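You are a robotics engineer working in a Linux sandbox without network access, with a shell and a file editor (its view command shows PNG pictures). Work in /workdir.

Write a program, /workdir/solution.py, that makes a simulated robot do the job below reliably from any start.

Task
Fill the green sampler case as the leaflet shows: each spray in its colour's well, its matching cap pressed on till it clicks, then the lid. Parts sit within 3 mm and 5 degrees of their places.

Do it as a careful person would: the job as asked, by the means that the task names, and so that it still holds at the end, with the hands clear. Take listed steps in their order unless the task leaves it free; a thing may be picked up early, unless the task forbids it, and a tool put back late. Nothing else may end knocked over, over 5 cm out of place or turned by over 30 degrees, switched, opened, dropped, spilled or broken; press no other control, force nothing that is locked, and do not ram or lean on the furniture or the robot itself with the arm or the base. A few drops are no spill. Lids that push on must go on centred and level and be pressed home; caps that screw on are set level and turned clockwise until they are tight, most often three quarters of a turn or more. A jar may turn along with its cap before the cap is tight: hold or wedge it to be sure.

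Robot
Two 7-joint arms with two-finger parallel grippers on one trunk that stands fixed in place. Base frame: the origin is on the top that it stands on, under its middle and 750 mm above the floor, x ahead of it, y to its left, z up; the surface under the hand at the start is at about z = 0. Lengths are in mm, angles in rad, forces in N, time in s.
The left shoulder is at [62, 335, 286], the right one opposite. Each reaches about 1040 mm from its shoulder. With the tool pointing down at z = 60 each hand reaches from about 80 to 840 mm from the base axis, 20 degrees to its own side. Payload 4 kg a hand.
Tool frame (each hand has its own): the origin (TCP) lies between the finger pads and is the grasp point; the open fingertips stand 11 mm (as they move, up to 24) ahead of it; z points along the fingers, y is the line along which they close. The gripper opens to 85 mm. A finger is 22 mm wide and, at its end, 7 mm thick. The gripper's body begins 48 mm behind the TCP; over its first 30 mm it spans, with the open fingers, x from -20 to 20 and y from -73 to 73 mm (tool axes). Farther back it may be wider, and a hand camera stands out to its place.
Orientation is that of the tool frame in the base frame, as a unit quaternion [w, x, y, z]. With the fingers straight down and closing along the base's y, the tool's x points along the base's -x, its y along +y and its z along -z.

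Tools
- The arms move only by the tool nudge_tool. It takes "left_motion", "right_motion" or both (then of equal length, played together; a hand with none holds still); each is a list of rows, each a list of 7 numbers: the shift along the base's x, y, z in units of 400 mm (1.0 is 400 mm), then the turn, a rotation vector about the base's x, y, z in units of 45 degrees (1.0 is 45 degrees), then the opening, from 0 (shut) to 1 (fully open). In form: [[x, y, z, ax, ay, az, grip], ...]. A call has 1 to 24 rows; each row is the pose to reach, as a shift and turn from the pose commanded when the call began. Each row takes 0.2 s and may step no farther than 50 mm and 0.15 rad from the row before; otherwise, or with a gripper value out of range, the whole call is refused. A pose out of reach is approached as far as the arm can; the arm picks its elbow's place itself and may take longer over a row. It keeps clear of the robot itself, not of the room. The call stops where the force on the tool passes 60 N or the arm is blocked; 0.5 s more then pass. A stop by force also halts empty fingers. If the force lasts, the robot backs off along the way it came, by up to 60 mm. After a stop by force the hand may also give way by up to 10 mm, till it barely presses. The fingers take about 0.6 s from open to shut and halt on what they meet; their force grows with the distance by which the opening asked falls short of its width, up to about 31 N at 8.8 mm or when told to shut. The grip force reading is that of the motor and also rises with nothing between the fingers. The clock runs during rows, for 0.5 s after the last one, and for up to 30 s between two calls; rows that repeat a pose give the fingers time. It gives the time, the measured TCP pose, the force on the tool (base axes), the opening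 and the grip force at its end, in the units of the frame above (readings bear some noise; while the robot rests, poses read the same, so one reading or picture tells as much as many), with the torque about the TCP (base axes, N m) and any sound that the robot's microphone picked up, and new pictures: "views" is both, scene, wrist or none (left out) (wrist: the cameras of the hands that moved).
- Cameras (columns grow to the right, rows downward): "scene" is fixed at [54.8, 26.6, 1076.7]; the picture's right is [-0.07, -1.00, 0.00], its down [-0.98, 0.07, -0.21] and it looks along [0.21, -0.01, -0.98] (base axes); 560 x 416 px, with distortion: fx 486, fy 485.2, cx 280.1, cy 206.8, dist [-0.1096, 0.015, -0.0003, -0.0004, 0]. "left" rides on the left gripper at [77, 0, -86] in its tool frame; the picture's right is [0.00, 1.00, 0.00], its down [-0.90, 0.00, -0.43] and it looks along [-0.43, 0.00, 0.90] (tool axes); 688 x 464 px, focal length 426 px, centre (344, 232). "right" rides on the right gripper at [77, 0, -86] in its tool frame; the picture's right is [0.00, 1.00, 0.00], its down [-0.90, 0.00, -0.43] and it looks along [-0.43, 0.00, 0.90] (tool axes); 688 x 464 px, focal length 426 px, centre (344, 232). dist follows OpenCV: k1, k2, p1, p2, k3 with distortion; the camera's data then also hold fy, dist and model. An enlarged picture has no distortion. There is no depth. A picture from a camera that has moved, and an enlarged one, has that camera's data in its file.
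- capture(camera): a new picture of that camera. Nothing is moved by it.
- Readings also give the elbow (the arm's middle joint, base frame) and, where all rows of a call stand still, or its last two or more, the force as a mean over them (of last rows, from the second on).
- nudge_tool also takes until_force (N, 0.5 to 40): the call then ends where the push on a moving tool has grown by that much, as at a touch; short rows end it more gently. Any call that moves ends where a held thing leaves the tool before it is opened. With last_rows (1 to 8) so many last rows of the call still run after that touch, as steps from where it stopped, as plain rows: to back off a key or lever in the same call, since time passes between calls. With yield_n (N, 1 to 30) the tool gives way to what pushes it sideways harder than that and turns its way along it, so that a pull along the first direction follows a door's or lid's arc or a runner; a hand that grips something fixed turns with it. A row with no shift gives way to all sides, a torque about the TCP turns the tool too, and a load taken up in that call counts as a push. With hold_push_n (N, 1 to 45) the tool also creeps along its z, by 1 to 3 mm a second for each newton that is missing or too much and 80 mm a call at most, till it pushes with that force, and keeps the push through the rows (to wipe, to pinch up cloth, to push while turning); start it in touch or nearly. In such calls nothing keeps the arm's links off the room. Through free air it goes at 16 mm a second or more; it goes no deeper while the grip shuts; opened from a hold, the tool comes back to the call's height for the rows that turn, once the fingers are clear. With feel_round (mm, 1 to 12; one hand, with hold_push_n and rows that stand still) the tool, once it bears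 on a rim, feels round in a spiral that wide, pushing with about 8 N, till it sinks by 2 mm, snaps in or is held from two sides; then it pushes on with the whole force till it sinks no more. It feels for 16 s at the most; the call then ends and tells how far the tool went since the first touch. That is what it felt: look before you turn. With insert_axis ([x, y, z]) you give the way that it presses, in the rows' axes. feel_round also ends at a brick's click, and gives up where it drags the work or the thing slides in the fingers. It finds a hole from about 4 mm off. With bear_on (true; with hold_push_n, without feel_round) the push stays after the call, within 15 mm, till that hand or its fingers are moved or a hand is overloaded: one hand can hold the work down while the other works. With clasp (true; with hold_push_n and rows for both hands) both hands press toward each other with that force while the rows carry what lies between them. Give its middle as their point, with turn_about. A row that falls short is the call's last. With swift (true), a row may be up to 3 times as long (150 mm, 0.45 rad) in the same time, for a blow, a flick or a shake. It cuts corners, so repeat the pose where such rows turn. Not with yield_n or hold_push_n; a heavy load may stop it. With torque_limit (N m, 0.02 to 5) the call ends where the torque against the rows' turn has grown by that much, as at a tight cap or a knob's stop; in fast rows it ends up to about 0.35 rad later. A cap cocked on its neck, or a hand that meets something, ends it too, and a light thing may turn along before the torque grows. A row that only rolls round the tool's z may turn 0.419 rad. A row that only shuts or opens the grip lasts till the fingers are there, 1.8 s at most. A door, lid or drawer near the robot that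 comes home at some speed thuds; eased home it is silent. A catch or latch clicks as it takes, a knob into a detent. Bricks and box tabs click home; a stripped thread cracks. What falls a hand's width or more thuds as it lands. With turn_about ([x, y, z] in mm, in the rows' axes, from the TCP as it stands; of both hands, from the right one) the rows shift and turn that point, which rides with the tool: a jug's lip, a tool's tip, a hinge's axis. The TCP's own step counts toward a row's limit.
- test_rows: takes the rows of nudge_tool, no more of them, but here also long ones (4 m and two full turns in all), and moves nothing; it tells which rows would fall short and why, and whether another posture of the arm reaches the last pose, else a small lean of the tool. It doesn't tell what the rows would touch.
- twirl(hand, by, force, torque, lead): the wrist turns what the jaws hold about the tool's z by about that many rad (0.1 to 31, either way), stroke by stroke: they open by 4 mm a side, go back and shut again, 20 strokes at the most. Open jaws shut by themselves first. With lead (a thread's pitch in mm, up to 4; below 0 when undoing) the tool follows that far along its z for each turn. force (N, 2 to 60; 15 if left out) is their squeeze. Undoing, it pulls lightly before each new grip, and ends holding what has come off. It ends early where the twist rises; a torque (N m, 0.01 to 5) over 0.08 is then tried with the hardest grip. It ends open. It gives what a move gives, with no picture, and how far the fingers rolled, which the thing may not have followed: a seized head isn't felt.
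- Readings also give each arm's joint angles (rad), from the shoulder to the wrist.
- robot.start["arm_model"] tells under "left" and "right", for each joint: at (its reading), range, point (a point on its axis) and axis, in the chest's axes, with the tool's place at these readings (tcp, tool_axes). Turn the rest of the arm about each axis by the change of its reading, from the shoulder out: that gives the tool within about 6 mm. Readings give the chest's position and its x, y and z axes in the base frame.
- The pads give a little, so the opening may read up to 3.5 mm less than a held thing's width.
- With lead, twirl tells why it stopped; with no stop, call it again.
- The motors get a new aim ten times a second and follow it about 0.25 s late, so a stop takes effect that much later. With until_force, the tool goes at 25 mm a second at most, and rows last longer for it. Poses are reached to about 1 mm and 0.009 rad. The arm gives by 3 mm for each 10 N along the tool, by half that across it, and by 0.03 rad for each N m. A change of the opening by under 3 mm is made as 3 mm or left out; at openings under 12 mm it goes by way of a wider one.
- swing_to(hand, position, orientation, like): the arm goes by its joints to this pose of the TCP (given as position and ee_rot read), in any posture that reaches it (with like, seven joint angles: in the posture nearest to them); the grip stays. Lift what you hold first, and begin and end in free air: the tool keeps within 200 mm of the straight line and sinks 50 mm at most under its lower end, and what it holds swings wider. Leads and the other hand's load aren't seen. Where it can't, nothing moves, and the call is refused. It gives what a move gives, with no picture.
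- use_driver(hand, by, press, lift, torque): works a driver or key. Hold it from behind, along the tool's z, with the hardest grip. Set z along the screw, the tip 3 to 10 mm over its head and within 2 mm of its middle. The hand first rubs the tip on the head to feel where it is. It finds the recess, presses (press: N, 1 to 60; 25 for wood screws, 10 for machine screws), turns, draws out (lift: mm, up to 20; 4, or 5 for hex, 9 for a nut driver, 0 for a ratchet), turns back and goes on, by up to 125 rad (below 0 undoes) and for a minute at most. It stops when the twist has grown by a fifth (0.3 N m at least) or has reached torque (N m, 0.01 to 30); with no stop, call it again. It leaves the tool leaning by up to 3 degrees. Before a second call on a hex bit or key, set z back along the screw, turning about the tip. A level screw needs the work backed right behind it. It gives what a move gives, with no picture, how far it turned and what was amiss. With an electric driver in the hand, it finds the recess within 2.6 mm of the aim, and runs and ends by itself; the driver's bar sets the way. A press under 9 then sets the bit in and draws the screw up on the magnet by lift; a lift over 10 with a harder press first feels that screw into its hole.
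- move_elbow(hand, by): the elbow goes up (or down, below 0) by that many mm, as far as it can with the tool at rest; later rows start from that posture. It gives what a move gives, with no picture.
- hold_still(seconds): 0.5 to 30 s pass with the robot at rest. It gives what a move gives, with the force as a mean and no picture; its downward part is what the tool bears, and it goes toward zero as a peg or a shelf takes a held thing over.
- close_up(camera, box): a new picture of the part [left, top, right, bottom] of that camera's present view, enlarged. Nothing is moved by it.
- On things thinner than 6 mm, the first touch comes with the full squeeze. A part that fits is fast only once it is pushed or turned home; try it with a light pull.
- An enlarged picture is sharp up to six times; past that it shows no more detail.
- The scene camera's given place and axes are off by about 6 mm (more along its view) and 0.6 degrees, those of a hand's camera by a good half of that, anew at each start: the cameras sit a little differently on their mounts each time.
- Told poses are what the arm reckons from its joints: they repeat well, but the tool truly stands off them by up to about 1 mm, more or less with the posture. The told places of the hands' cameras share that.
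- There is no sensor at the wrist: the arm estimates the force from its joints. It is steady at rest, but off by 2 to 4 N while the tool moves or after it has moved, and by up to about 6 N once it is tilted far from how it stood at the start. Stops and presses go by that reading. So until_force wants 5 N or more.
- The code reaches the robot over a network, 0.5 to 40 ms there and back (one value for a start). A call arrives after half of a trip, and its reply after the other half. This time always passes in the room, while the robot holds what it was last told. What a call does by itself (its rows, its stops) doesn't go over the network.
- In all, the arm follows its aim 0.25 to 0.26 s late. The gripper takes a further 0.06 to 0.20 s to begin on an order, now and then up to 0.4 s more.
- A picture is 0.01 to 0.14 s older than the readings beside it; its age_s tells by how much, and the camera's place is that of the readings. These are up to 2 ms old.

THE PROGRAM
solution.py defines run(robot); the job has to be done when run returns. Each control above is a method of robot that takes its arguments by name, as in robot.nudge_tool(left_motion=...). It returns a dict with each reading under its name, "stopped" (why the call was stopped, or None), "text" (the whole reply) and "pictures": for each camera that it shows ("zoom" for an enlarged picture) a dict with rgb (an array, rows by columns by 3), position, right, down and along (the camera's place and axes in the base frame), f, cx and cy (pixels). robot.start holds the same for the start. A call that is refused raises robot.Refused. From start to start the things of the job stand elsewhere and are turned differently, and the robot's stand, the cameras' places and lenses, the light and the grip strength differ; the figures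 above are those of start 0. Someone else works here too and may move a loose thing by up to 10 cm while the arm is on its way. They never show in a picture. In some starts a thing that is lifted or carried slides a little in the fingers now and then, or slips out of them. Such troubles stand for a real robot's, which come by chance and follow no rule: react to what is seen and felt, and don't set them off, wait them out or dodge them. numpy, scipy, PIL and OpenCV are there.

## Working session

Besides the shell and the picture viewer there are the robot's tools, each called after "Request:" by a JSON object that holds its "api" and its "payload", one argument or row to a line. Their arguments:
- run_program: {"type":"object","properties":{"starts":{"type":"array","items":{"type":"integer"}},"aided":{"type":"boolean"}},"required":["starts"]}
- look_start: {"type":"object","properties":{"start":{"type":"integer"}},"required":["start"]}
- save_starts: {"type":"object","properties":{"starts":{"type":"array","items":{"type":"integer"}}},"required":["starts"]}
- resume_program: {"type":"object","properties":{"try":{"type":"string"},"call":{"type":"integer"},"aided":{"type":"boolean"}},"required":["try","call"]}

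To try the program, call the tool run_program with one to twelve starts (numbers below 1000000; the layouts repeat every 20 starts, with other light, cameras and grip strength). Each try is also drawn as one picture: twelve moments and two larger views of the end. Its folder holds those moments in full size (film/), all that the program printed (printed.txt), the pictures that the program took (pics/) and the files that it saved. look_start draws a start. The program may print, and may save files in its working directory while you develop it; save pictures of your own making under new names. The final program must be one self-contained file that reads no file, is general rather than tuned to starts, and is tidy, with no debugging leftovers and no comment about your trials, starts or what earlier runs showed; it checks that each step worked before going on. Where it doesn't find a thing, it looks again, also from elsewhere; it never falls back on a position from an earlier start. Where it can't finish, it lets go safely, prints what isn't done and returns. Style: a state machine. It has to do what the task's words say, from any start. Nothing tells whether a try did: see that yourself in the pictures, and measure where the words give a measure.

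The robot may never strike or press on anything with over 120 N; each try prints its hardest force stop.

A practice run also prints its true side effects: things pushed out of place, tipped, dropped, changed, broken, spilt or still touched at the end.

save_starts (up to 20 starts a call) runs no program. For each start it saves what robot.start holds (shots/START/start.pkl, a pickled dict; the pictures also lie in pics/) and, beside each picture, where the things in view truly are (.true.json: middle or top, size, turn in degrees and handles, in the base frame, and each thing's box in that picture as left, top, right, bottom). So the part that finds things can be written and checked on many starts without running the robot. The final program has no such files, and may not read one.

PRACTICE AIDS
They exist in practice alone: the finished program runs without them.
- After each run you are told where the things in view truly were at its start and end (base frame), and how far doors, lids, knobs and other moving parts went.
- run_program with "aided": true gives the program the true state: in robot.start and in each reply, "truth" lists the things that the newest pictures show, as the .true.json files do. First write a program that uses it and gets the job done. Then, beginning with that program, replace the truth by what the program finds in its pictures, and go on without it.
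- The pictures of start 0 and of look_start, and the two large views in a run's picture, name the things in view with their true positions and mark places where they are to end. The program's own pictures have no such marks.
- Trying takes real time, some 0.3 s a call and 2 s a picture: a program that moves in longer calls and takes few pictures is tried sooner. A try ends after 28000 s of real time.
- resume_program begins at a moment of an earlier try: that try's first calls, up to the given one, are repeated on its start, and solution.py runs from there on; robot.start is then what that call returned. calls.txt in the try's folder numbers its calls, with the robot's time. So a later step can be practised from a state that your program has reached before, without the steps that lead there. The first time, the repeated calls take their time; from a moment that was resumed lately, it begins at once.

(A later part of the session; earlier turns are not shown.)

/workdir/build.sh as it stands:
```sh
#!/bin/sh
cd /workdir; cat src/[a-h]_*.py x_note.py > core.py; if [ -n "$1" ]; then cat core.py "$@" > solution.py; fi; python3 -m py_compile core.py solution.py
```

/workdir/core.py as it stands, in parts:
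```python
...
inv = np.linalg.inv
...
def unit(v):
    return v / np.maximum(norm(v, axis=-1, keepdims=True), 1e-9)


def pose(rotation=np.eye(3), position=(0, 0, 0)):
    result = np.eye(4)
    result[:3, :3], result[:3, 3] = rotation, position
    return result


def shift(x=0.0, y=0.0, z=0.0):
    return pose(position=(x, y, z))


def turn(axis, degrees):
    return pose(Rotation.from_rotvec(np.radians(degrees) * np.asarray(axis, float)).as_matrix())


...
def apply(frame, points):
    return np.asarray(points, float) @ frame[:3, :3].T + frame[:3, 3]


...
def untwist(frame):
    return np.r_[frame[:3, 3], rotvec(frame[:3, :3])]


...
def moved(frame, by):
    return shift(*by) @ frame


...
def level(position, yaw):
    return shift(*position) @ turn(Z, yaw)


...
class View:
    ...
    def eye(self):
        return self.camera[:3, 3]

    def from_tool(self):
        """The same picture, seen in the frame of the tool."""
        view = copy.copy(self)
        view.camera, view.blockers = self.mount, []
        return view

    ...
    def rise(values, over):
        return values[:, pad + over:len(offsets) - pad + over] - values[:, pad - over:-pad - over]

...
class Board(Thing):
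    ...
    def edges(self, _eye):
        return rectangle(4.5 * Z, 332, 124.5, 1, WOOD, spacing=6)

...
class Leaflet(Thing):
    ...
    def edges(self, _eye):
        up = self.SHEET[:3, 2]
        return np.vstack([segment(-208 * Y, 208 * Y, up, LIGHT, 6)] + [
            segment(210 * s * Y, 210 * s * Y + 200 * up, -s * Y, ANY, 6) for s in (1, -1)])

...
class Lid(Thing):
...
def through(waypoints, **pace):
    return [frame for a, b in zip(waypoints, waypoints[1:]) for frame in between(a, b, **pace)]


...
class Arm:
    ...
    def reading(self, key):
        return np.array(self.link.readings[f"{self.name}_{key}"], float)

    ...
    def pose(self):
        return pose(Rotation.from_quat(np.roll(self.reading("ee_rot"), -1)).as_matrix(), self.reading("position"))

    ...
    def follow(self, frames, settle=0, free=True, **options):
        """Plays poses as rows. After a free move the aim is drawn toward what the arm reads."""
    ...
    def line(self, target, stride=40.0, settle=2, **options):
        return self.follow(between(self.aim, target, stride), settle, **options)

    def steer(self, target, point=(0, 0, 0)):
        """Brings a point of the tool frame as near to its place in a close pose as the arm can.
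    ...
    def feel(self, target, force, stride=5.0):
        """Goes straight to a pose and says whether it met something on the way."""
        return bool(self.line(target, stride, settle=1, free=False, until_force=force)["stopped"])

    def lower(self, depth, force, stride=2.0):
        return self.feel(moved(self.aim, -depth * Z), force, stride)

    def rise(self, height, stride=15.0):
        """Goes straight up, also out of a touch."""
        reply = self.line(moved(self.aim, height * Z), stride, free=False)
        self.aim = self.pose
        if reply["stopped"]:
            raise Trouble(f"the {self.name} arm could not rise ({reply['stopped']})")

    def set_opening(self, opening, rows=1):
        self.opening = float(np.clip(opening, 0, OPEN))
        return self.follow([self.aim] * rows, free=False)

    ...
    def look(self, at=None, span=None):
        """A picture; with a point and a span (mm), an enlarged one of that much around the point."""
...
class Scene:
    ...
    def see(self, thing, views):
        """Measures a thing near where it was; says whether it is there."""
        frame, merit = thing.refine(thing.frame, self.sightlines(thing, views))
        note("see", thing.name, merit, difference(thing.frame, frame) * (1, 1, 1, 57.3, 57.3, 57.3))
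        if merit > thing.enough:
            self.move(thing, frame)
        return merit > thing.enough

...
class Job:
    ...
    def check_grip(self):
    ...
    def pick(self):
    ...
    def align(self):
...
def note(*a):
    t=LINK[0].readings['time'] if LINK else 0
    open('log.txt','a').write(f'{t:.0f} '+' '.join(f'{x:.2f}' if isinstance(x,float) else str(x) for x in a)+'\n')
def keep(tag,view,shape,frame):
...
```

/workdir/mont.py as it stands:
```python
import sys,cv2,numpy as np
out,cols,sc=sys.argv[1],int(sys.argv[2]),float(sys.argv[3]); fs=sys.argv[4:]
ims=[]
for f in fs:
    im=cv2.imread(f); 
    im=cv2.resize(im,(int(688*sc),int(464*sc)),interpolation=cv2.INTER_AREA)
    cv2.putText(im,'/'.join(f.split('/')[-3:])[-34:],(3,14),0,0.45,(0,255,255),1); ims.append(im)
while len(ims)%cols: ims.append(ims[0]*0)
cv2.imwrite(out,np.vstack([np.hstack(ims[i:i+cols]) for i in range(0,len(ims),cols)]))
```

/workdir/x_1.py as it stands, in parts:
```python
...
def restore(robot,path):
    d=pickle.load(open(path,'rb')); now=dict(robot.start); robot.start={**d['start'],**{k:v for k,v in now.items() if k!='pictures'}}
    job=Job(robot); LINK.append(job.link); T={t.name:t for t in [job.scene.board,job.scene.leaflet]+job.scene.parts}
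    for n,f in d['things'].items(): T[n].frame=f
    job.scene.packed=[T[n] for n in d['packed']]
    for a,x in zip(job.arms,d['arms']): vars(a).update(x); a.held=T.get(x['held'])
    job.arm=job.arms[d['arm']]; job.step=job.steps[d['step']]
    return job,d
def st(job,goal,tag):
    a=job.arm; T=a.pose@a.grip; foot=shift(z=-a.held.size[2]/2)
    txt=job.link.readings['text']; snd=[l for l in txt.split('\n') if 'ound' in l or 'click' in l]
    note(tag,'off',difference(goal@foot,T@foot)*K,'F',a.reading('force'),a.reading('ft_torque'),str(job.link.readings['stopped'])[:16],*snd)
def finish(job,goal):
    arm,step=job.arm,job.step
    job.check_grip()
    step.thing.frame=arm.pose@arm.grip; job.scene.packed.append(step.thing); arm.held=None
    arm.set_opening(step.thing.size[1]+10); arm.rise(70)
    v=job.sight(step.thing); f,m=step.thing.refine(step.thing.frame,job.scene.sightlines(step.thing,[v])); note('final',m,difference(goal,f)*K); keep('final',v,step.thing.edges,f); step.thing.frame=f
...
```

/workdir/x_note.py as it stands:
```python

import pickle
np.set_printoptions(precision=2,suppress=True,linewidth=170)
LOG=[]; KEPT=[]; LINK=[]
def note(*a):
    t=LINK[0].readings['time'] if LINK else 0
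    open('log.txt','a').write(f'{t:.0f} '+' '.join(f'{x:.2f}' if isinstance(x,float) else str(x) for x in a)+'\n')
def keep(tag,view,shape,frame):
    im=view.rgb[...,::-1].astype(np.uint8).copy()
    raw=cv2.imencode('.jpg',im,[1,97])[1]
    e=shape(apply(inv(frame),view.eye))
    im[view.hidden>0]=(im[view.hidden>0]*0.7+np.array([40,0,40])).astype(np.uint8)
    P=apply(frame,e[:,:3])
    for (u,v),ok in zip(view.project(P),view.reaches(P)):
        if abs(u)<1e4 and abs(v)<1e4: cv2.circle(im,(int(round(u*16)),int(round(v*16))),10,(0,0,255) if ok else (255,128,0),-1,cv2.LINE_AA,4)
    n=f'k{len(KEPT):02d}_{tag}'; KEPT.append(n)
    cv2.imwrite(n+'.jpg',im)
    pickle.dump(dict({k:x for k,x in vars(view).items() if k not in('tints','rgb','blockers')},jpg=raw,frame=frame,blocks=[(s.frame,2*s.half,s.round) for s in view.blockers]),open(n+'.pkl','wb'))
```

View /workdir/my/m.png

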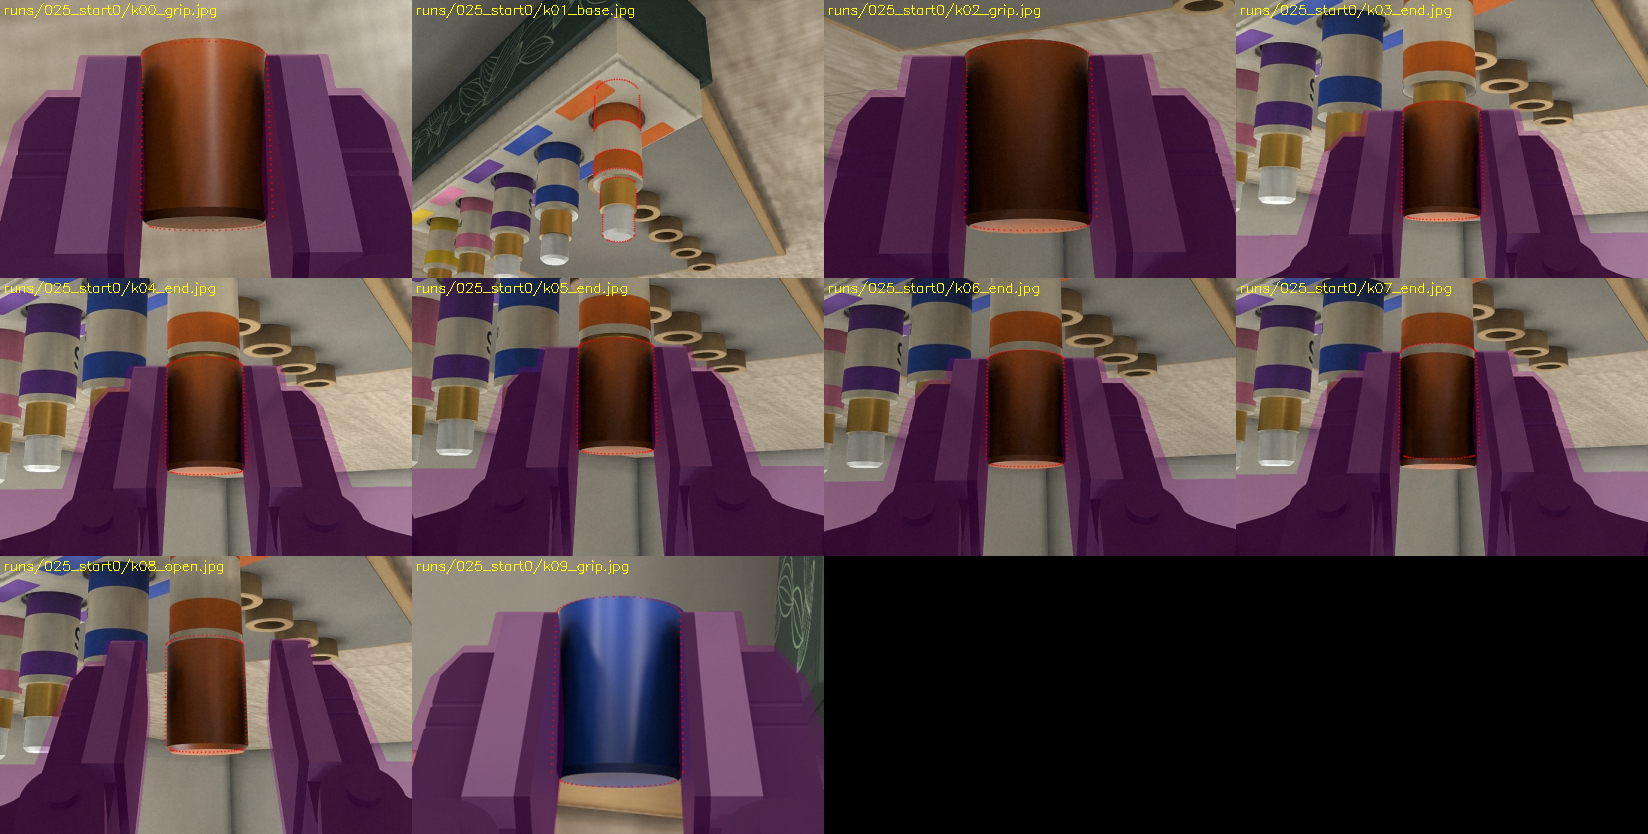

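```bash
cd /workdir && cat > x_8.py <<'EOF'
def run(robot):
    job,d=restore(robot,'/workdir/runs/017_start0/ends.pkl')
    def cg():
        a=job.arm; keep('grip',a.look((a.pose@a.grip)[:3,3],37).from_tool(),a.held.edges,a.grip); note('gap',a.gap)
    job.check_grip=cg
    def conf(thing,views):
        for v in views: keep('see',v,thing.edges,thing.frame)
        job.scene.see(thing,views)
    job.confirm=conf
    for i in (10,9,8):
        step=job.step=job.steps[i]; job.pick(); goal=job.align(); arm=job.arm
        t=moved(goal,(step.entry+5)*Z)@inv(arm.grip); arm.feel(t,8)
        u=unit((arm.pose[:3,2])*(1,1,0)); w=np.cross(Z,u); note('u',u)
        R=goal[:3,:3]; rim=apply(goal,-11*Z)
        def at(du,dw,h,tilt): return pose((turn(w,tilt)@pose(R))[:3,:3],rim+du*u+dw*w+h*Z)@shift(z=11)@inv(arm.grip)
        def state(tag,hit):
            off=apply(arm.pose@arm.grip,-11*Z)-rim
            txt=job.link.readings['text']; open('texts.txt','a').write(f'--- {tag}\n{txt}\n')
            note(tag,'got',off@u,off@w,'h',off[2],hit,arm.reading('force'),arm.gap); return off[2]
        arm.line(at(0,0,21,10)); arm.steer(at(0,0,21,10),apply(arm.grip,-11*Z)); state('above',0)
        path=through([arm.aim,at(0,0,15,10),at(2.5,0,12,10),at(2.5,0,6,10)],stride=1.2)
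        state('in',arm.follow(path,1,free=False,until_force=6)['stopped'])
        state('straight',arm.follow(through([arm.aim,at(0,0,5,0)],stride=1,degrees=2),1,free=False,until_force=8)['stopped'])
        arm.line(at(0,0,0,0),2,free=False); state('zero',0)
        if i==10:
          for k in range(20):
            r=arm.follow([moved(arm.aim,-1*Z)],2,free=False); h=state('push',r['stopped'])
            if arm.reading('force')[2]>27: break
        else:
            state('press',arm.lower(25,22,1.5))
        note(list(job.link.readings))
        keep('end',arm.look(goal[:3,3],60),step.thing.edges,arm.pose@arm.grip)
        arm.line(at(0,0,-1,0),3,free=False); state('relaxed',0)
        for k in range(3):
            arm.follow([moved(arm.aim,3*Z)],2,free=False); state('pull',0)
        keep('pulled',arm.look(goal[:3,3],60),step.thing.edges,arm.pose@arm.grip)
        arm.line(at(0,0,-1,0),3,free=False); state('relaxed',0)
        step.thing.frame=goal; job.scene.packed.append(step.thing); arm.held=None
        arm.set_opening(27); keep('open',arm.look(goal[:3,3],60),step.thing.edges,goal); arm.rise(70)
EOF
./build.sh x_1.py x_8.py
```

```text
(no output)
```

Request:
{"api": "resume_program", "payload": {
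  "try": "017_start0",
  "call": 182
}}

```text
start 0: the program ran to its end; ended at 522 s after 116 calls; force stops 0; side effects: none; picture: runs/026_start0/film.png
truly, at the start (base frame, mm): sampler case middle [284.0, 73.0, 25.0], turned -162.0 degrees; foam insert middle [469.0, 359.0, 32.0], turned -129.0 degrees; sampler lid middle [417.0, -188.0, 44.0], turned -90.0 degrees; yellow sample spray middle [275.0, 202.0, 44.0], turned -90.0 degrees; pink sample spray middle [274.0, 346.0, 44.0], turned -90.0 degrees; purple sample spray middle [275.0, 154.0, 44.0], turned -90.0 degrees; blue sample spray middle [274.0, 298.0, 44.0], turned -90.0 degrees; orange sample spray middle [275.0, 250.0, 44.0], turned -90.0 degrees; yellow spray cap middle [361.0, -80.0, 18.0], turned -169.0 degrees; pink spray cap middle [226.0, -283.0, 18.0], turned 167.0 degrees; purple spray cap middle [175.0, -137.0, 8.0], turned -166.0 degrees; blue spray cap middle [364.0, -289.0, 18.0], turned -174.0 degrees; orange spray cap middle [177.0, -55.0, 9.0], turned 172.0 degrees; sampler leaflet middle [622.0, 0.0, 133.0], turned -87.0 degrees; sampler kit board middle [333.0, 46.0, 11.0], turned -90.0 degrees
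truly, at the end (base frame, mm): sampler case middle [279.0, 71.0, 25.0], turned -162.0 degrees; foam insert middle [279.0, 70.0, 35.0], turned -162.0 degrees; sampler lid middle [417.0, -188.0, 44.0], turned -90.0 degrees; yellow sample spray middle [340.0, 91.0, 67.0], turned -148.0 degrees; pink sample spray middle [309.0, 80.0, 67.0], turned 73.0 degrees; purple sample spray middle [278.0, 69.0, 67.0], turned -155.0 degrees; blue sample spray middle [249.0, 60.0, 67.0], turned 101.0 degrees; orange sample spray middle [218.0, 50.0, 67.0], turned 156.0 degrees; yellow spray cap middle [359.0, -80.0, 18.0], turned -170.0 degrees; pink spray cap middle [224.0, -282.0, 18.0], turned 168.0 degrees; purple spray cap middle [292.0, 74.0, 99.0], turned 96.0 degrees; blue spray cap middle [262.0, 81.0, 69.0], turned -101.0 degrees; orange spray cap middle [218.0, 50.0, 95.0], turned -121.0 degrees; sampler kit board middle [333.0, 46.0, 11.0], turned -90.0 degrees; sampler leaflet middle [622.0, 0.0, 133.0], turned -87.0 degrees
```

```bash
cd /workdir && cat runs/026_start0/log.txt; grep -v -e joint -e elbow -e chest -e ee_rot -e '^right' -e torque -e finger_force runs/026_start0/texts.txt | sed -n 20,60p | cut -c1-200; grep -i -e click -e sound -e heard runs/026_start0/texts.txt; python3 mont.py my/m.png 6 0.42 runs/026_start0/k*.jpg
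```

```text
332 plan orange cap ['0.6l42', '0.7l35', '0.8l52', 'infl62', '2.3l60', '1.1r42', '1.2r35', 'infr52', 'infr62', 'infr60']
347 see orange cap 1.53 [-0.21 -0.39 -0.09 -0.   -0.    0.04]
353 see orange cap 1.45 [-0.32  0.2  -0.44  0.    0.01  0.17]
354 closed 16.80 31.0 [ 0.4 -0.8  0. ]
357 gap 16.80
362 see orange spray 1.49 [ 0.25  0.57  0.74  0.32 -0.06  0.05]
364 gap 16.80
365 u [ 0.44  0.9  -0.  ]
369 above got 0.20 -0.19 h 21.78 0 [-0.5  0.2  1.9] 16.80
373 in got 2.55 0.49 h 5.45 None [-1.6  1.2  1.8] 16.80
376 straight got -0.90 0.09 h 4.92 None [-1.6  0.8  2. ] 16.80
377 zero got -0.01 0.07 h 0.98 0 [-2.   0.7  7.1] 16.80
378 push got -0.37 0.12 h -0.12 None [-2.1  1.1  7. ] 16.80
379 push got -0.28 -0.06 h -0.72 None [-1.8  1.7  7.2] 16.80
380 push got -0.28 -0.29 h -1.72 None [-1.5  1.9  7.9] 16.80
382 push got -0.41 -0.47 h -2.22 None [-1.5  2.   8.6] 16.80
383 push got -0.65 0.20 h -3.11 None [-1.   1.2 10.2] 16.80
384 push got -0.97 -0.07 h -3.71 None [-1.   1.3 11.1] 16.80
385 push got -0.61 -0.34 h -4.01 None [-1.   1.2 11.6] 16.80
386 push got -0.83 -0.59 h -4.67 None [-1.4  1.7 12.7] 16.80
387 push got -0.67 -0.31 h -5.08 None [-1.6  1.3 13.8] 16.80
388 push got -0.54 -0.91 h -5.33 None [-1.8  1.6 16.2] 16.80
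389 push got -0.50 -0.78 h -5.53 None [-1.3  1.2 17. ] 16.80
390 push got -0.76 -0.79 h -0.86 None [-1.8  1.3 30.6] 16.80
390 ['stopped', 'text', 'time', 'left_position', 'left_ee_rot', 'left_force', 'left_ft_torque', 'left_finger_gap', 'left_finger_force', 'left_joint angles', 'left_elbow', 'right_position', 'right_ee_rot', 'right_force', 'right_ft_torque', 'right_finger_gap', 'right_finger_force', 'right_joint angles', 'right_elbow', 'chest position', 'chest axes', 'pictures', 'arm_model', '2.14 times; it has an f, cx and cy of its own', '4.85 times; it has an f, cx and cy of its own', "left joints allow a turn about the tool's z of", 'left_mean force', 'right_mean force', '5.16 times; it has an f, cx and cy of its own', '3.01 times; it has an f, cx and cy of its own', '3.84 times; it has an f, cx and cy of its own', '1.78 times; it has an f, cx and cy of its own', 'heard']
392 relaxed got -0.62 -0.10 h 0.29 0 [-1.5  1.6  6.5] 16.80
393 pull got -0.58 -0.27 h 1.26 0 [-1.7  1.4  2.2] 16.80
395 pull got -0.54 -0.18 h 4.62 0 [-0.9  1.7  2.9] 16.80
396 pull got -0.41 -0.22 h 7.32 0 [-2.   1.   2.9] 16.80
397 relaxed got -0.28 -0.29 h 0.28 0 [-1.8  0.3  7.3] 16.80
400 plan blue cap ['1.7r42', '1.8r35', 'infr52', 'infr62', 'infr60']
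416 see blue cap 1.51 [-0.73  0.96 -0.16 -0.03 -0.    0.01]
421 see blue cap 1.26 [ 0.37 -0.06 -0.16 -0.04 -0.    1.32]
423 closed 16.40 30.7 [ 0.1 -1.   0.6]
426 gap 16.40
431 see blue spray 0.69 [-0.82 -1.23  1.17 -0.07  0.08  0.01]
436 gap 16.40
437 u [-0.95 -0.32 -0.  ]
438 above got -0.08 0.07 h 20.96 0 [ 1.6 -1.  -0.5] 16.40
441 in got 1.42 -0.53 h 15.16 stopped in row 11 (right hand): the force on the tool changed by as much as was asked; the commanded pose now lies on the row's line, as far along as the tool got [ 2.  -0.7  2.3] 16.40
444 straight got 2.14 -0.18 h 12.03 stopped in row 13 (right hand): the force on the tool changed by as much as was asked; the commanded pose now lies on the row's line, as far along as the tool got [ 1.8 -1.2  2.6] 16.40
447 zero got 0.71 -0.61 h 7.85 0 [ 1.2 -2.7 21.1] 16.40
450 press got -2.58 -1.65 h -0.84 True [ 1.6 -0.8  8.1] 16.40
450 ['stopped', 'text', 'time', 'left_position', 'left_ee_rot', 'left_force', 'left_ft_torque', 'left_finger_gap', 'left_finger_force', 'left_joint angles', 'left_elbow', 'right_position', 'right_ee_rot', 'right_force', 'right_ft_torque', 'right_finger_gap', 'right_finger_force', 'right_joint angles', 'right_elbow', 'chest position', 'chest axes', 'pictures', 'arm_model', '2.14 times; it has an f, cx and cy of its own', '4.85 times; it has an f, cx and cy of its own', "left joints allow a turn about the tool's z of", 'left_mean force', 'right_mean force', '5.16 times; it has an f, cx and cy of its own', '3.01 times; it has an f, cx and cy of its own', '3.84 times; it has an f, cx and cy of its own', '1.78 times; it has an f, cx and cy of its own', 'heard', '2.38 times; it has an f, cx and cy of its own', '2.43 times; it has an f, cx and cy of its own', '2.37 times; it has an f, cx and cy of its own',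 "right joints allow a turn about the tool's z of", '4.86 times; it has an f, cx and cy of its own', '3.13 times; it has an f, cx and cy of its own', '4.00 times; it has an f, cx and cy of its own', '1.85 times; it has an f, cx and cy of its own', 'stopped in row 11 (right hand)', 'stopped in row 13 (right hand)', 'stopped in row 14 (right hand)']
451 relaxed got 0.29 -1.51 h 3.20 0 [ 2.2  0.8 16.8] 16.40
452 pull got 0.33 -1.11 h 3.41 0 [ 1.5  0.3 12.1] 16.40
454 pull got 0.30 -0.32 h 4.27 0 [2.5 0.1 6.2] 16.40
455 pull got 0.92 0.34 h 4.61 0 [ 2.9 -0.5  0.8] 16.40
456 relaxed got 0.25 -1.13 h 1.68 0 [ 1.4 -0.6 13.9] 16.40
460 plan purple cap ['3.0l62', '2.4l60']
476 see purple cap 1.31 [-0.09  0.32 -0.12  0.03  0.01  0.14]
482 see purple cap 0.86 [-0.3   1.63 -0.41 -0.25 -0.06 -0.16]
486 closed 16.80 31.0 [ 2.4 -1.6  6.7]
488 gap 16.80
494 see purple spray -0.28 [-1.63 -0.32  0.    0.14  0.04  0.04]
496 gap 16.80
497 u [-0.95 -0.31 -0.  ]
501 above got 0.25 -0.36 h 20.96 0 [ 1.7 -1.3 -0.5] 16.80
503 in got 0.09 0.20 h 17.37 stopped in row 6 (left hand): the force on the tool changed by as much as was asked; the commanded pose now lies on the row's line, as far along as the tool got [ 1.8 -0.2  2.1] 16.80
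505 straight got -0.56 0.15 h 14.19 stopped in row 10 (left hand): the force on the tool changed by as much as was asked; the commanded pose now lies on the row's line, as far along as the tool got [ 2.2 -0.7  2.2] 16.80
508 zero got 1.41 0.81 h 9.59 0 [ 3.3 -0.2 26.5] 16.80
512 press got 0.55 0.98 h -8.81 True [1.7 0.1 7.8] 16.40
512 ['stopped', 'text', 'time', 'left_position', 'left_ee_rot', 'left_force', 'left_ft_torque', 'left_finger_gap', 'left_finger_force', 'left_joint angles', 'left_elbow', 'right_position', 'right_ee_rot', 'right_force', 'right_ft_torque', 'right_finger_gap', 'right_finger_force', 'right_joint angles', 'right_elbow', 'chest position', 'chest axes', 'pictures', 'arm_model', '2.14 times; it has an f, cx and cy of its own', '4.85 times; it has an f, cx and cy of its own', "left joints allow a turn about the tool's z of", 'left_mean force', 'right_mean force', '5.16 times; it has an f, cx and cy of its own', '3.01 times; it has an f, cx and cy of its own', '3.84 times; it has an f, cx and cy of its own', '1.78 times; it has an f, cx and cy of its own', 'heard', '2.38 times; it has an f, cx and cy of its own', '2.43 times; it has an f, cx and cy of its own', '2.37 times; it has an f, cx and cy of its own', "right joints allow a turn about the tool's z of", '4.86 times; it has an f, cx and cy of its own', '3.13 times; it has an f, cx and cy of its own', '4.00 times; it has an f, cx and cy of its own', '1.85 times; it has an f, cx and cy of its own', 'stopped in row 11 (right hand)', 'stopped in row 13 (right hand)', 'stopped in row 14 (right hand)', '2.51 times; it has an f, cx and cy of its own', '2.48 times; it has an f, cx and cy of its own', '4.30 times; it has an f, cx and cy of its own', '3.00 times; it has an f, cx and cy of its own', '3.80 times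; it has an f, cx and cy of its own', '2.09 times; it has an f, cx and cy of its own', 'stopped in row 6 (left hand)', 'stopped in row 10 (left hand)', 'stopped in row 18 (left hand)']
514 relaxed got -0.42 0.00 h -3.28 0 [2.1 0.5 0.1] 16.40
515 pull got -0.30 -0.31 h -1.28 0 [ 1.8 -0.3 -0.9] 16.40
516 pull got -0.14 -0.15 h 2.12 0 [ 2.3 -0.1 -0.3] 16.40
517 pull got 0.05 -0.53 h 5.12 0 [ 2.5 -0.6 -1.1] 16.40
519 relaxed got -0.07 -0.10 h -3.32 0 [ 1.7 -0.5  1.8] 16.40
left_mean force: [-2.05, 0.73, 7.15]
left_finger_gap: 16.8
--- push
time: 378.2
left_position: [211.5, 35.8, 108.9]
left_force: [-2.1, 1.1, 7.0]
left_mean force: [-2.07, 1.06, 7.32]
left_finger_gap: 16.8
--- push
time: 379.3
left_position: [211.7, 35.8, 108.3]
left_force: [-1.8, 1.7, 7.2]
left_mean force: [-1.88, 1.66, 7.61]
left_finger_gap: 16.8
--- push
time: 380.4
left_position: [211.9, 35.7, 107.3]
left_force: [-1.5, 1.9, 7.9]
left_mean force: [-1.53, 1.91, 8.15]
left_finger_gap: 16.8
--- push
time: 381.5
left_position: [212.0, 35.5, 106.8]
left_force: [-1.5, 2.0, 8.6]
left_mean force: [-1.55, 1.93, 8.66]
left_finger_gap: 16.8
--- push
time: 382.6
left_position: [211.2, 35.6, 105.9]
left_force: [-1.0, 1.2, 10.2]
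left_mean force: [-0.99, 1.2, 10.43]
left_finger_gap: 16.8
--- push
time: 383.8
left_position: [211.3, 35.2, 105.3]
left_force: [-1.0, 1.3, 11.1]
left_mean force: [-1.01, 1.31, 11.27]
left_finger_gap: 16.8
--- push
time: 384.9
left_position: [211.7, 35.4, 105.0]
heard: snap
```

View /workdir/my/m.png

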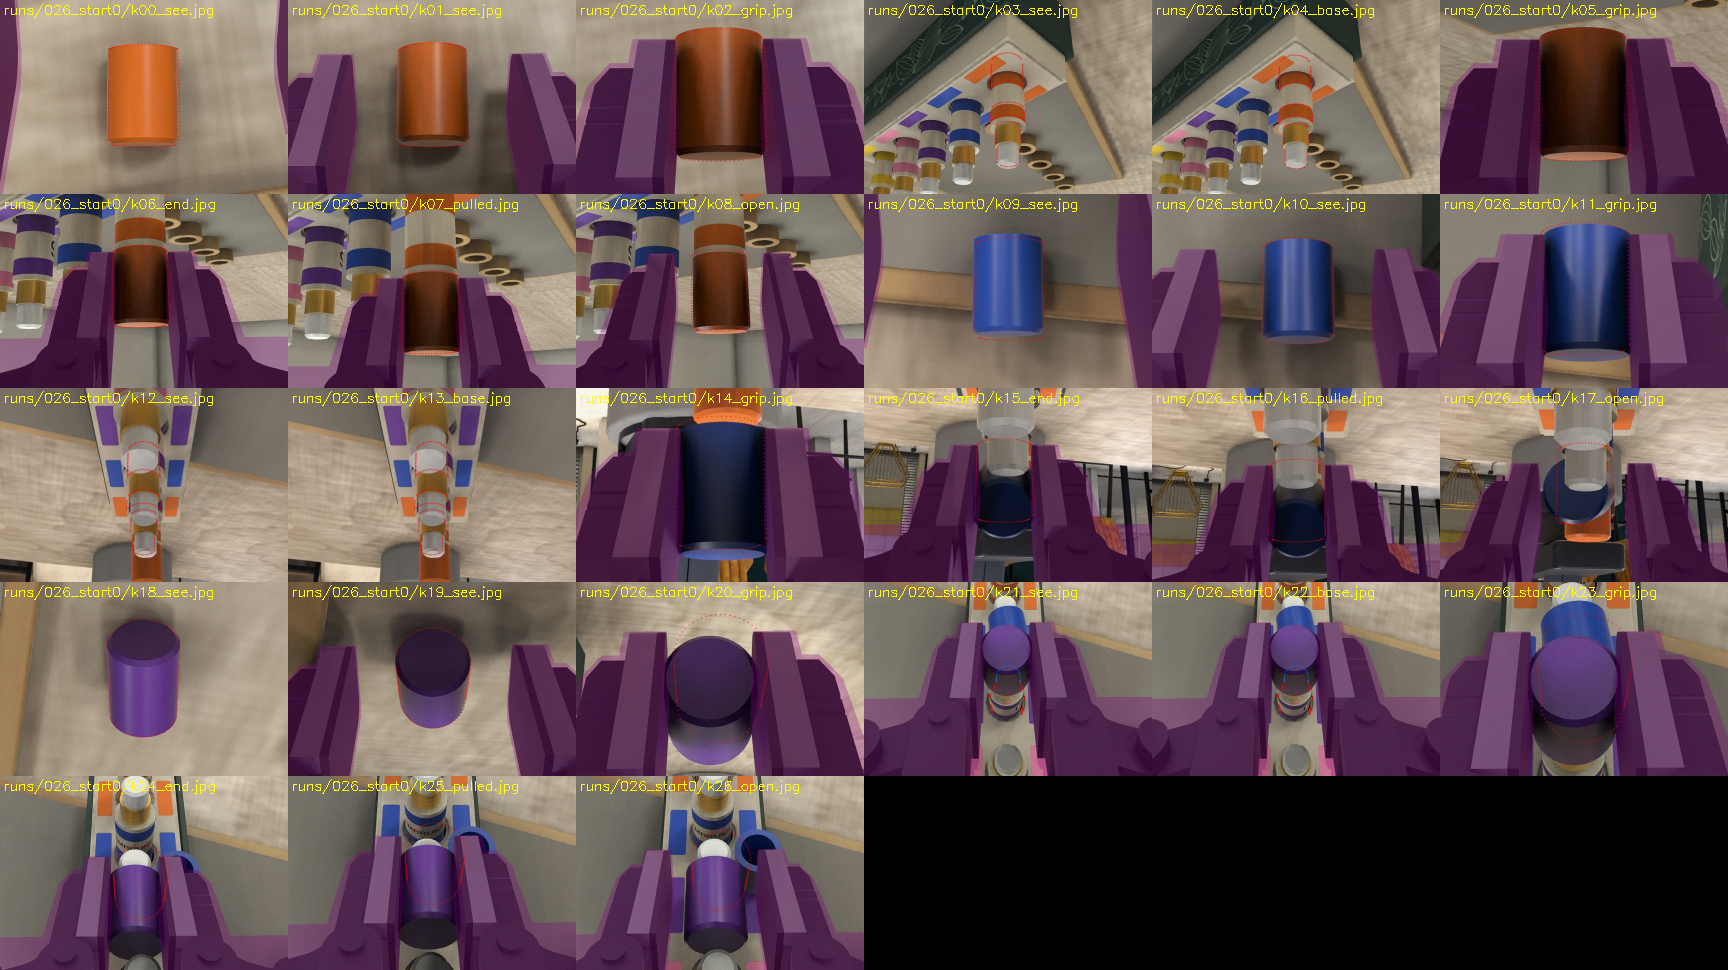

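```bash
cd /workdir && cat > x_9.py <<'EOF'
def run(robot):
    job,d=restore(robot,'/workdir/runs/015_start0/sprays.pkl')
    step=job.step=job.steps[-1]; job.pick(); arm=job.arm
    pivot=shift(86,22,-35); rng=np.random.default_rng(0)
    for k in range(6):
        goal=job.align()
        e=level((*rng.uniform(-1,1,2),rng.uniform(-1,1)),rng.uniform(-.6,.6)) if k>1 else np.eye(4); note('err',untwist(e)*K)
        def at(dx,dy,h,pitch,roll): return goal@e@shift(dx,dy,h)@pivot@turn(Y,pitch)@turn(X,-roll)@inv(pivot)@inv(arm.grip)
        def go(tag,*way,force=8):
            r=arm.follow(through([arm.aim]+[at(*w) for w in way],stride=1.5,degrees=1),1,free=False,until_force=force); st(job,goal,tag+' '+str(r.get('heard')))
        if k==0:
            arm.feel(at(0,0,24,0,0),8); arm.steer(at(0,0,24,0,0),apply(arm.grip,-35*Z)); go('straight',(0,0,5,0,0))
        else:
            arm.feel(at(0,0,26,0,0),8); go('tilted',(2.5,2.5,21,2.5,8)); go('dipped',(2.5,2.5,14,2.5,8))
            go('x',(-1,2.5,14,2.5,8)); go('unpitch',(-3,2.5,14,0,8)); go('y',(-3,-2,14,0,8)); go('unroll',(-3,-4,14,0,0))
            go('down',(-2.5,-3.5,3,0,0))
        keep('lid',arm.look(),step.thing.edges,arm.pose@arm.grip)
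        if k<5: arm.rise(75)
    for k in range(6):
        r=arm.follow([moved(arm.aim,-2*Z)],2,free=False); st(job,goal,'press '+str(r.get('heard')))
        if arm.reading('force')[2]>25: break
    finish(job,goal)
EOF
./build.sh x_1.py x_9.py
```

```text
(no output)
```

Request:
{"api": "resume_program", "payload": {
  "try": "015_start0",
  "call": 161
}}

```text
start 0: the program ran to its end; ended at 449 s after 107 calls; force stops 0; side effects: none; picture: runs/027_start0/film.png
truly, at the start (base frame, mm): sampler case middle [284.0, 73.0, 25.0], turned -162.0 degrees; foam insert middle [469.0, 359.0, 32.0], turned -129.0 degrees; sampler lid middle [417.0, -188.0, 44.0], turned -90.0 degrees; yellow sample spray middle [275.0, 202.0, 44.0], turned -90.0 degrees; pink sample spray middle [274.0, 346.0, 44.0], turned -90.0 degrees; purple sample spray middle [275.0, 154.0, 44.0], turned -90.0 degrees; blue sample spray middle [274.0, 298.0, 44.0], turned -90.0 degrees; orange sample spray middle [275.0, 250.0, 44.0], turned -90.0 degrees; yellow spray cap middle [361.0, -80.0, 18.0], turned -169.0 degrees; pink spray cap middle [226.0, -283.0, 18.0], turned 167.0 degrees; purple spray cap middle [175.0, -137.0, 8.0], turned -166.0 degrees; blue spray cap middle [364.0, -289.0, 18.0], turned -174.0 degrees; orange spray cap middle [177.0, -55.0, 9.0], turned 172.0 degrees; sampler leaflet middle [622.0, 0.0, 133.0], turned -87.0 degrees; sampler kit board middle [333.0, 46.0, 11.0], turned -90.0 degrees
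truly, at the end (base frame, mm): sampler case middle [280.0, 71.0, 25.0], turned -162.0 degrees; foam insert middle [280.0, 71.0, 35.0], turned -162.0 degrees; sampler lid middle [281.0, 54.0, 89.0], turned -163.0 degrees; yellow spray cap middle [359.0, -80.0, 17.0], turned -170.0 degrees; pink spray cap middle [224.0, -282.0, 17.0], turned 168.0 degrees; purple spray cap middle [175.0, -137.0, 8.0], turned -166.0 degrees; blue spray cap middle [362.0, -289.0, 17.0], turned -174.0 degrees; orange spray cap middle [177.0, -55.0, 9.0], turned 172.0 degrees; sampler kit board middle [333.0, 46.0, 11.0], turned -90.0 degrees; sampler leaflet middle [622.0, 0.0, 133.0], turned -87.0 degrees
```

```bash
cd /workdir && cut -c1-170 runs/027_start0/log.txt;  python3 mont.py my/m.png 4 0.6 $(ls runs/027_start0/k*.jpg | head -12)
```

```text
276 plan lid ['0.7l0', '0.7r0']
280 see lid 1.26 [ 0.43  0.82 -0.72  0.34 -0.35  0.13]
284 see lid 1.72 [ 0.04 -0.26  0.06  0.03  0.21 -0.  ]
286 closed 47.20 28.4 [-0.7  0.9  4. ]
288 grip 1.00 309 [ 0.71 -0.3   5.43 -0.2   0.01  0.06] 46.80
297 see insert 1.20 [-0.22 -0.56 -0.17  0.04  0.06  0.03]
300 grip 1.00 310 [ 0.08  0.02 -0.01  0.    0.03  0.05] 46.80
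300 err [0. 0. 0. 0. 0. 0.]
306 straight None off [ 0.92 -0.45  9.8   0.04 -0.11  0.23] F [-0.8 -0.3  1.8] [ 0.2  -0.14  0.29] stopped in row 1
313 see insert 1.21 [ 0.02 -0.18  0.23 -0.07  0.01  0.04]
316 grip 1.00 310 [ 0.07  0.02 -0.04 -0.01  0.02  0.05] 46.80
316 err [0. 0. 0. 0. 0. 0.]
322 tilted None off [ 1.48  3.57 27.66 -8.63  0.01  0.2 ] F [ 0.  -0.7  0.1] [ 0.21 -0.04  0.17] None
323 dipped None off [ 0.98  3.27 21.16 -8.63  0.01  0.2 ] F [ 0.1 -0.8 -1. ] [0.25 0.01 0.24] None
325 x None off [-1.12  2.27 20.86 -8.63  0.01  0.2 ] F [ 0.  -1.2 -0.6] [0.17 0.05 0.21] None
326 unpitch None off [-3.54  2.27 17.25 -7.4  -2.58 -0.03] F [-0.2  0.1 -0.5] [0.19 0.06 0.22] None
328 y None off [-2.23 -2.92 16.65 -7.4  -2.58  0.08] F [-0.1  0.1  0.6] [0.22 0.18 0.15] None
330 unroll None off [-2.14 -5.22 14.62 -0.16  0.09  0.03] F [-1.  -0.1  1.3] [0.23 0.06 0.09] None
332 down None off [-1.01 -4.53  9.32  0.22 -0.09  0.03] F [-1.9  0.3  5.6] [ 0.15 -0.01  0.15] stopped in row 8
340 see insert 1.19 [-0.01  0.47 -0.26  0.1  -0.01  0.05]
342 grip 1.00 308 [ 0.09  0.01 -0.03  0.02  0.01  0.05] 46.80
342 err [ 0.27 -0.46 -0.92  0.    0.   -0.58]
348 tilted None off [ 1.37  3.   26.86 -8.29 -0.02 -0.71] F [-0.2 -1.  -0.3] [ 0.31 -0.09  0.26] None
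350 dipped None off [ 2.17  3.   19.96 -8.29 -0.02 -0.71] F [ 0.6 -1.2  0.3] [0.37 0.13 0.25] None
351 x None off [-0.93  2.   19.66 -8.29 -0.02 -0.71] F [0.1 0.6 0.2] [0.23 0.07 0.47] None
353 unpitch None off [-3.31  1.72 16.22 -7.41 -2.55 -0.83] F [-0.4 -1.2 -0.2] [0.16 0.14 0.31] None
354 y None off [-1.83 -2.95 16.14 -7.54 -2.46 -0.71] F [0.6 0.9 0.4] [-0.03  0.22  0.36] None
357 unroll None off [-1.83 -4.81 13.31 -0.29  0.1  -0.76] F [-0.3  0.2 -0.2] [-0.08  0.01  0.07] None
359 down None off [-0.9  -4.61 10.6   0.09 -0.07 -0.76] F [-0.9 -0.4  2.3] [0.34 0.05 0.29] stopped in row 6
366 see insert 1.20 [-0.05 -0.08  0.14  0.05  0.07 -0.03]
369 grip 1.00 300 [ 0.1   0.   -0.04  0.02  0.02  0.04] 46.80
369 err [0.63 0.83 0.21 0.   0.   0.28]
374 tilted None off [ 2.28  4.21 28.08 -8.38  0.04  0.55] F [-0.8 -0.6 -0.1] [ 0.15 -0.35  0.3 ] None
376 dipped None off [ 2.28  3.81 21.48 -8.38  0.04  0.55] F [ 0.3 -0.5 -0.2] [0.02 0.   0.18] None
377 x None off [-1.02  3.31 20.88 -8.38  0.04  0.55] F [-0.3  0.2 -0.2] [0.09 0.   0.21] None
379 unpitch None off [-3.22  3.   17.63 -7.55 -2.27  0.33] F [ 0.1 -0.6 -0.5] [0.15 0.19 0.3 ] None
380 y None off [-1.72 -1.6  17.63 -7.55 -2.27  0.33] F [ 0.1 -0.3  0. ] [-0.04  0.21  0.45] None
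383 unroll None off [-1.44 -3.77 14.21  0.11  0.01  0.38] F [-0.6 -0.4  0.6] [0.21 0.09 0.38] None
385 down None off [-1.09 -3.64 10.01  0.13 -0.11  0.38] F [-1.3 -0.1  2.2] [ 0.32 -0.06  0.31] stopped in row 7
392 see insert 1.20 [-0.19  0.09  0.24 -0.11 -0.04  0.05]
395 grip 1.00 296 [ 0.08 -0.01 -0.03  0.04  0.02  0.03] 46.80
395 err [ 0.09  0.87  0.63  0.    0.   -0.6 ]
401 tilted None off [ 1.75  4.17 28.61 -8.53  0.04 -0.46] F [-0.3  0.3 -0.3] [ 0.17 -0.06  0.12] None
402 dipped None off [ 1.35  4.17 21.81 -8.53  0.04 -0.46] F [ 0.3 -0.6 -0.1] [0.13 0.05 0.07] None
404 x None off [-1.55  3.17 22.01 -8.53  0.04 -0.46] F [-0.1  0.1 -0.3] [0.12 0.05 0.16] None
405 unpitch None off [-3.85  2.89 18.43 -7.59 -2.25 -0.56] F [ 0.1 -0.6 -0.2] [0.3  0.12 0.42] None
407 y None off [-3.05 -1.71 17.93 -7.59 -2.25 -0.56] F [-0.2 -0.4 -0.8] [0.21 0.12 0.37] None
409 unroll None off [-1.85 -3.72 15.09 -0.13 -0.23 -0.51] F [-0.1 -0.1  0. ] [0.15 0.06 0.24] None
411 down None off [-0.85 -4.12 10.39 -0.13 -0.23 -0.51] F [-0.8 -0.7  1.7] [0.17 0.01 0.29] stopped in row 7
419 see insert 1.22 [ 0.21 -0.01 -0.24 -0.03 -0.04 -0.03]
421 grip 1.00 318 [ 0.05  0.    2.68  0.06 -0.03  0.04] 46.80
421 err [ 0.71 -0.93  0.46  0.    0.   -0.39]
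427 tilted None off [ 2.65  2.74 28.35 -8.31 -0.05 -0.24] F [0.  0.5 0. ] [-0.01 -0.02  0.23] None
429 dipped None off [ 3.15  2.94 21.85 -8.31 -0.05 -0.24] F [-0.6  0.   0.4] [0.27 0.02 0.26] None
430 x None off [-0.55  2.24 22.05 -8.31 -0.05 -0.24] F [ 0.9 -0.2 -0.2] [0.05 0.15 0.19] None
432 unpitch None off [-2.22  1.43 18.06 -7.2  -2.65 -0.34] F [ 0.2 -0.7 -0.9] [0.36 0.19 0.28] None
433 y None off [-0.85 -2.75 17.48 -7.33 -2.56 -0.34] F [-0.4 -0.6  0.7] [0.22 0.16 0.24] None
436 unroll None off [ 0.31 -5.4  14.64  0.21 -0.3  -0.41] F [-1.2 -1.   0.7] [ 0.37 -0.07  0.21] None
438 down None off [-0.27 -5.12 10.15  0.26  0.06 -0.41] F [-1.5  0.   2.6] [0.29 0.07 0.23] stopped in row 7
439 press None off [-0.27 -5.02  9.85  0.26  0.06 -0.41] F [-2.  -1.5  5. ] [0.36 0.08 0.26] None
440 press None off [-0.07 -5.12  8.65  0.26  0.06 -0.41] F [-2.2 -1.5  6.5] [0.36 0.1  0.26] None
441 press None off [ 0.   -5.07  8.15  0.38  0.08 -0.41] F [-1.9 -1.1  8.9] [0.43 0.23 0.2 ] None
442 press None off [ 0.08 -4.78  7.95  0.73  0.02 -0.41] F [-2.5 -0.2 17.5] [0.63 0.32 0.23] None
443 press None off [ 0.43 -4.79  3.75  0.51 -0.01 -0.41] F [-2.  -0.2 11.3] [0.42 0.13 0.28] None
444 press None off [-0.52 -4.68  2.95  0.73  0.02 -0.41] F [-0.7  0.8 16.4] [0.47 0.39 0.2 ] None
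444 grip 1.00 317 [-0.   -0.04 -0.59 -0.13  0.01  0.02] 47.20
449 final 0.15 [-4.23  4.14  3.76  2.88 -2.88 -1.52]
```

View /workdir/my/m.png

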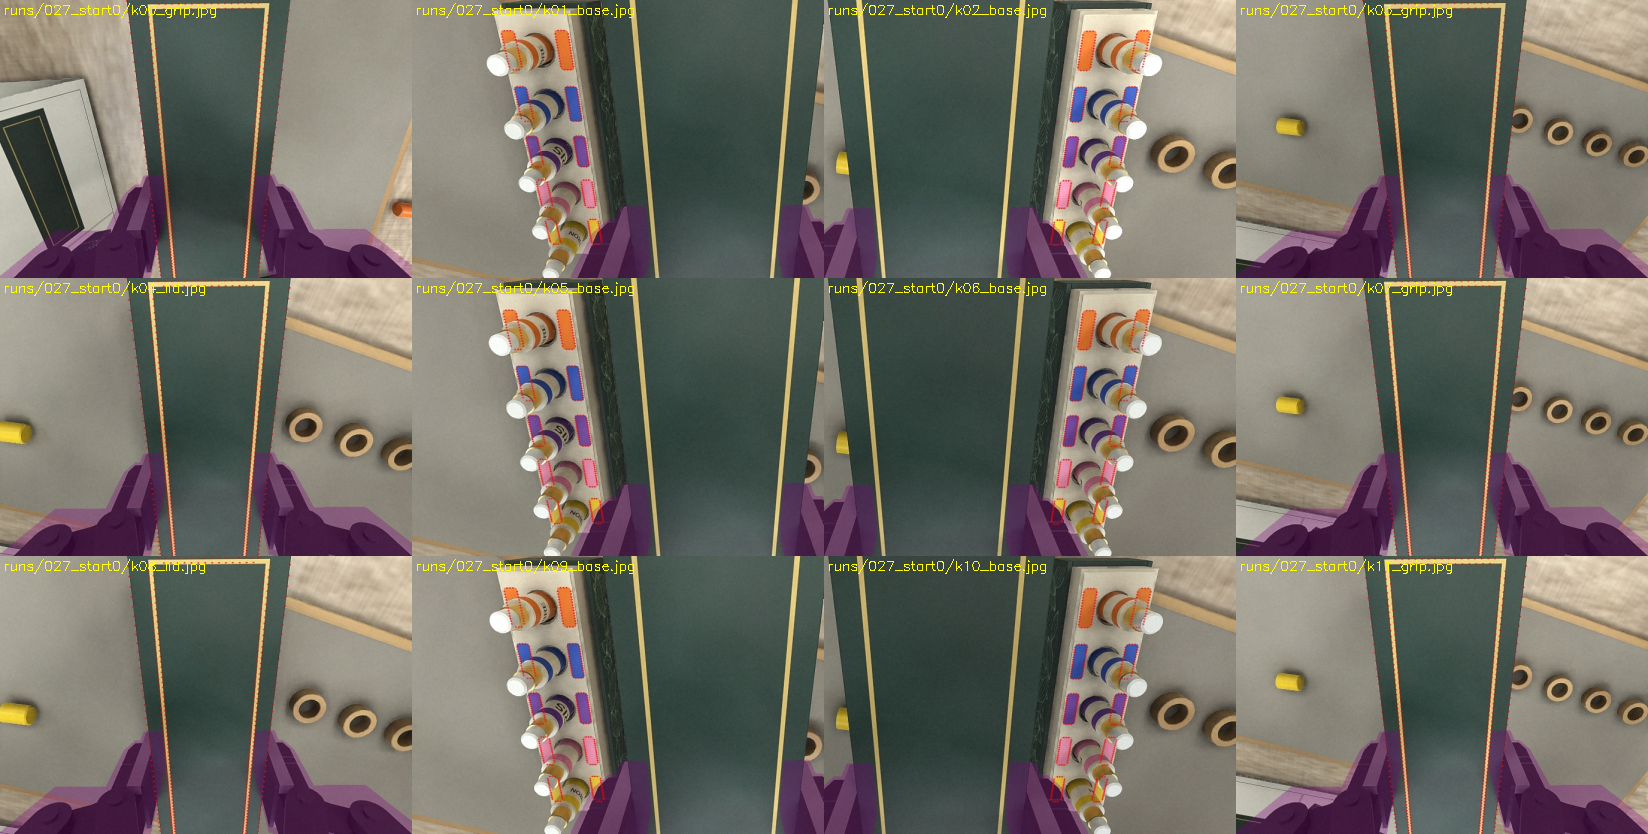

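```bash
cd /workdir && cat > x_9.py <<'EOF'
Lid.held_edges=lambda self,eye,gap: self.edges(eye)*np.r_[1,min(1,(gap+0.3)/50),np.ones(8)]
def run(robot):
    job,d=restore(robot,'/workdir/runs/015_start0/sprays.pkl')
    step=job.step=job.steps[-1]
    step.closed=49; job.pick(); arm=job.arm
    for o in (44,48,40,47,0,49):
        arm.set_opening(o,3); note('open',o,arm.gap,arm.reading('finger_force')); job.check_grip()
    pivot=shift(86,22,-35); rng=np.random.default_rng(0)
    for k in range(5):
        goal=job.align()
        e=level((*rng.uniform(-1,1,2),rng.uniform(-1,1)),rng.uniform(-.6,.6)) if k>1 else np.eye(4); note('err',untwist(e)*K)
        def at(dx,dy,h,pitch,roll): return goal@e@shift(dx,dy,h)@pivot@turn(Y,pitch)@turn(X,-roll)@inv(pivot)@inv(arm.grip)
        def go(tag,*way,force=8):
            r=arm.follow(through([arm.aim]+[at(*w) for w in way],stride=1.5,degrees=1),1,free=False,until_force=force)
            if tag in('straight','unroll','down') or r['stopped']: st(job,goal,tag+' '+str(r.get('heard'))+f' {arm.gap}')
        if k==0:
            arm.feel(at(0,0,24,0,0),8); arm.steer(at(0,0,24,0,0),apply(arm.grip,-35*Z)); go('straight',(0,0,5,0,0))
        else:
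            arm.feel(at(0,0,26,0,0),8); go('tilted',(2.5,2.5,21,2.5,8)); go('dipped',(2.5,2.5,14,2.5,8))
            go('x',(-1,2.5,14,2.5,8)); go('unpitch',(-3,2.5,14,0,8)); go('y',(-3,-2,14,0,8)); go('unroll',(-3,-4,14,0,0))
            go('down',(-2.5,-3.5,6,0,0))
        job.check_grip()
        if k<4: arm.rise(75)
    for k in range(9):
        r=arm.follow([moved(arm.aim,-2*Z)],2,free=False); st(job,goal,'press '+str(r.get('heard')))
        if arm.reading('force')[2]>20: break
    finish(job,goal)
EOF
./build.sh x_1.py x_9.py
```

```text
(no output)
```

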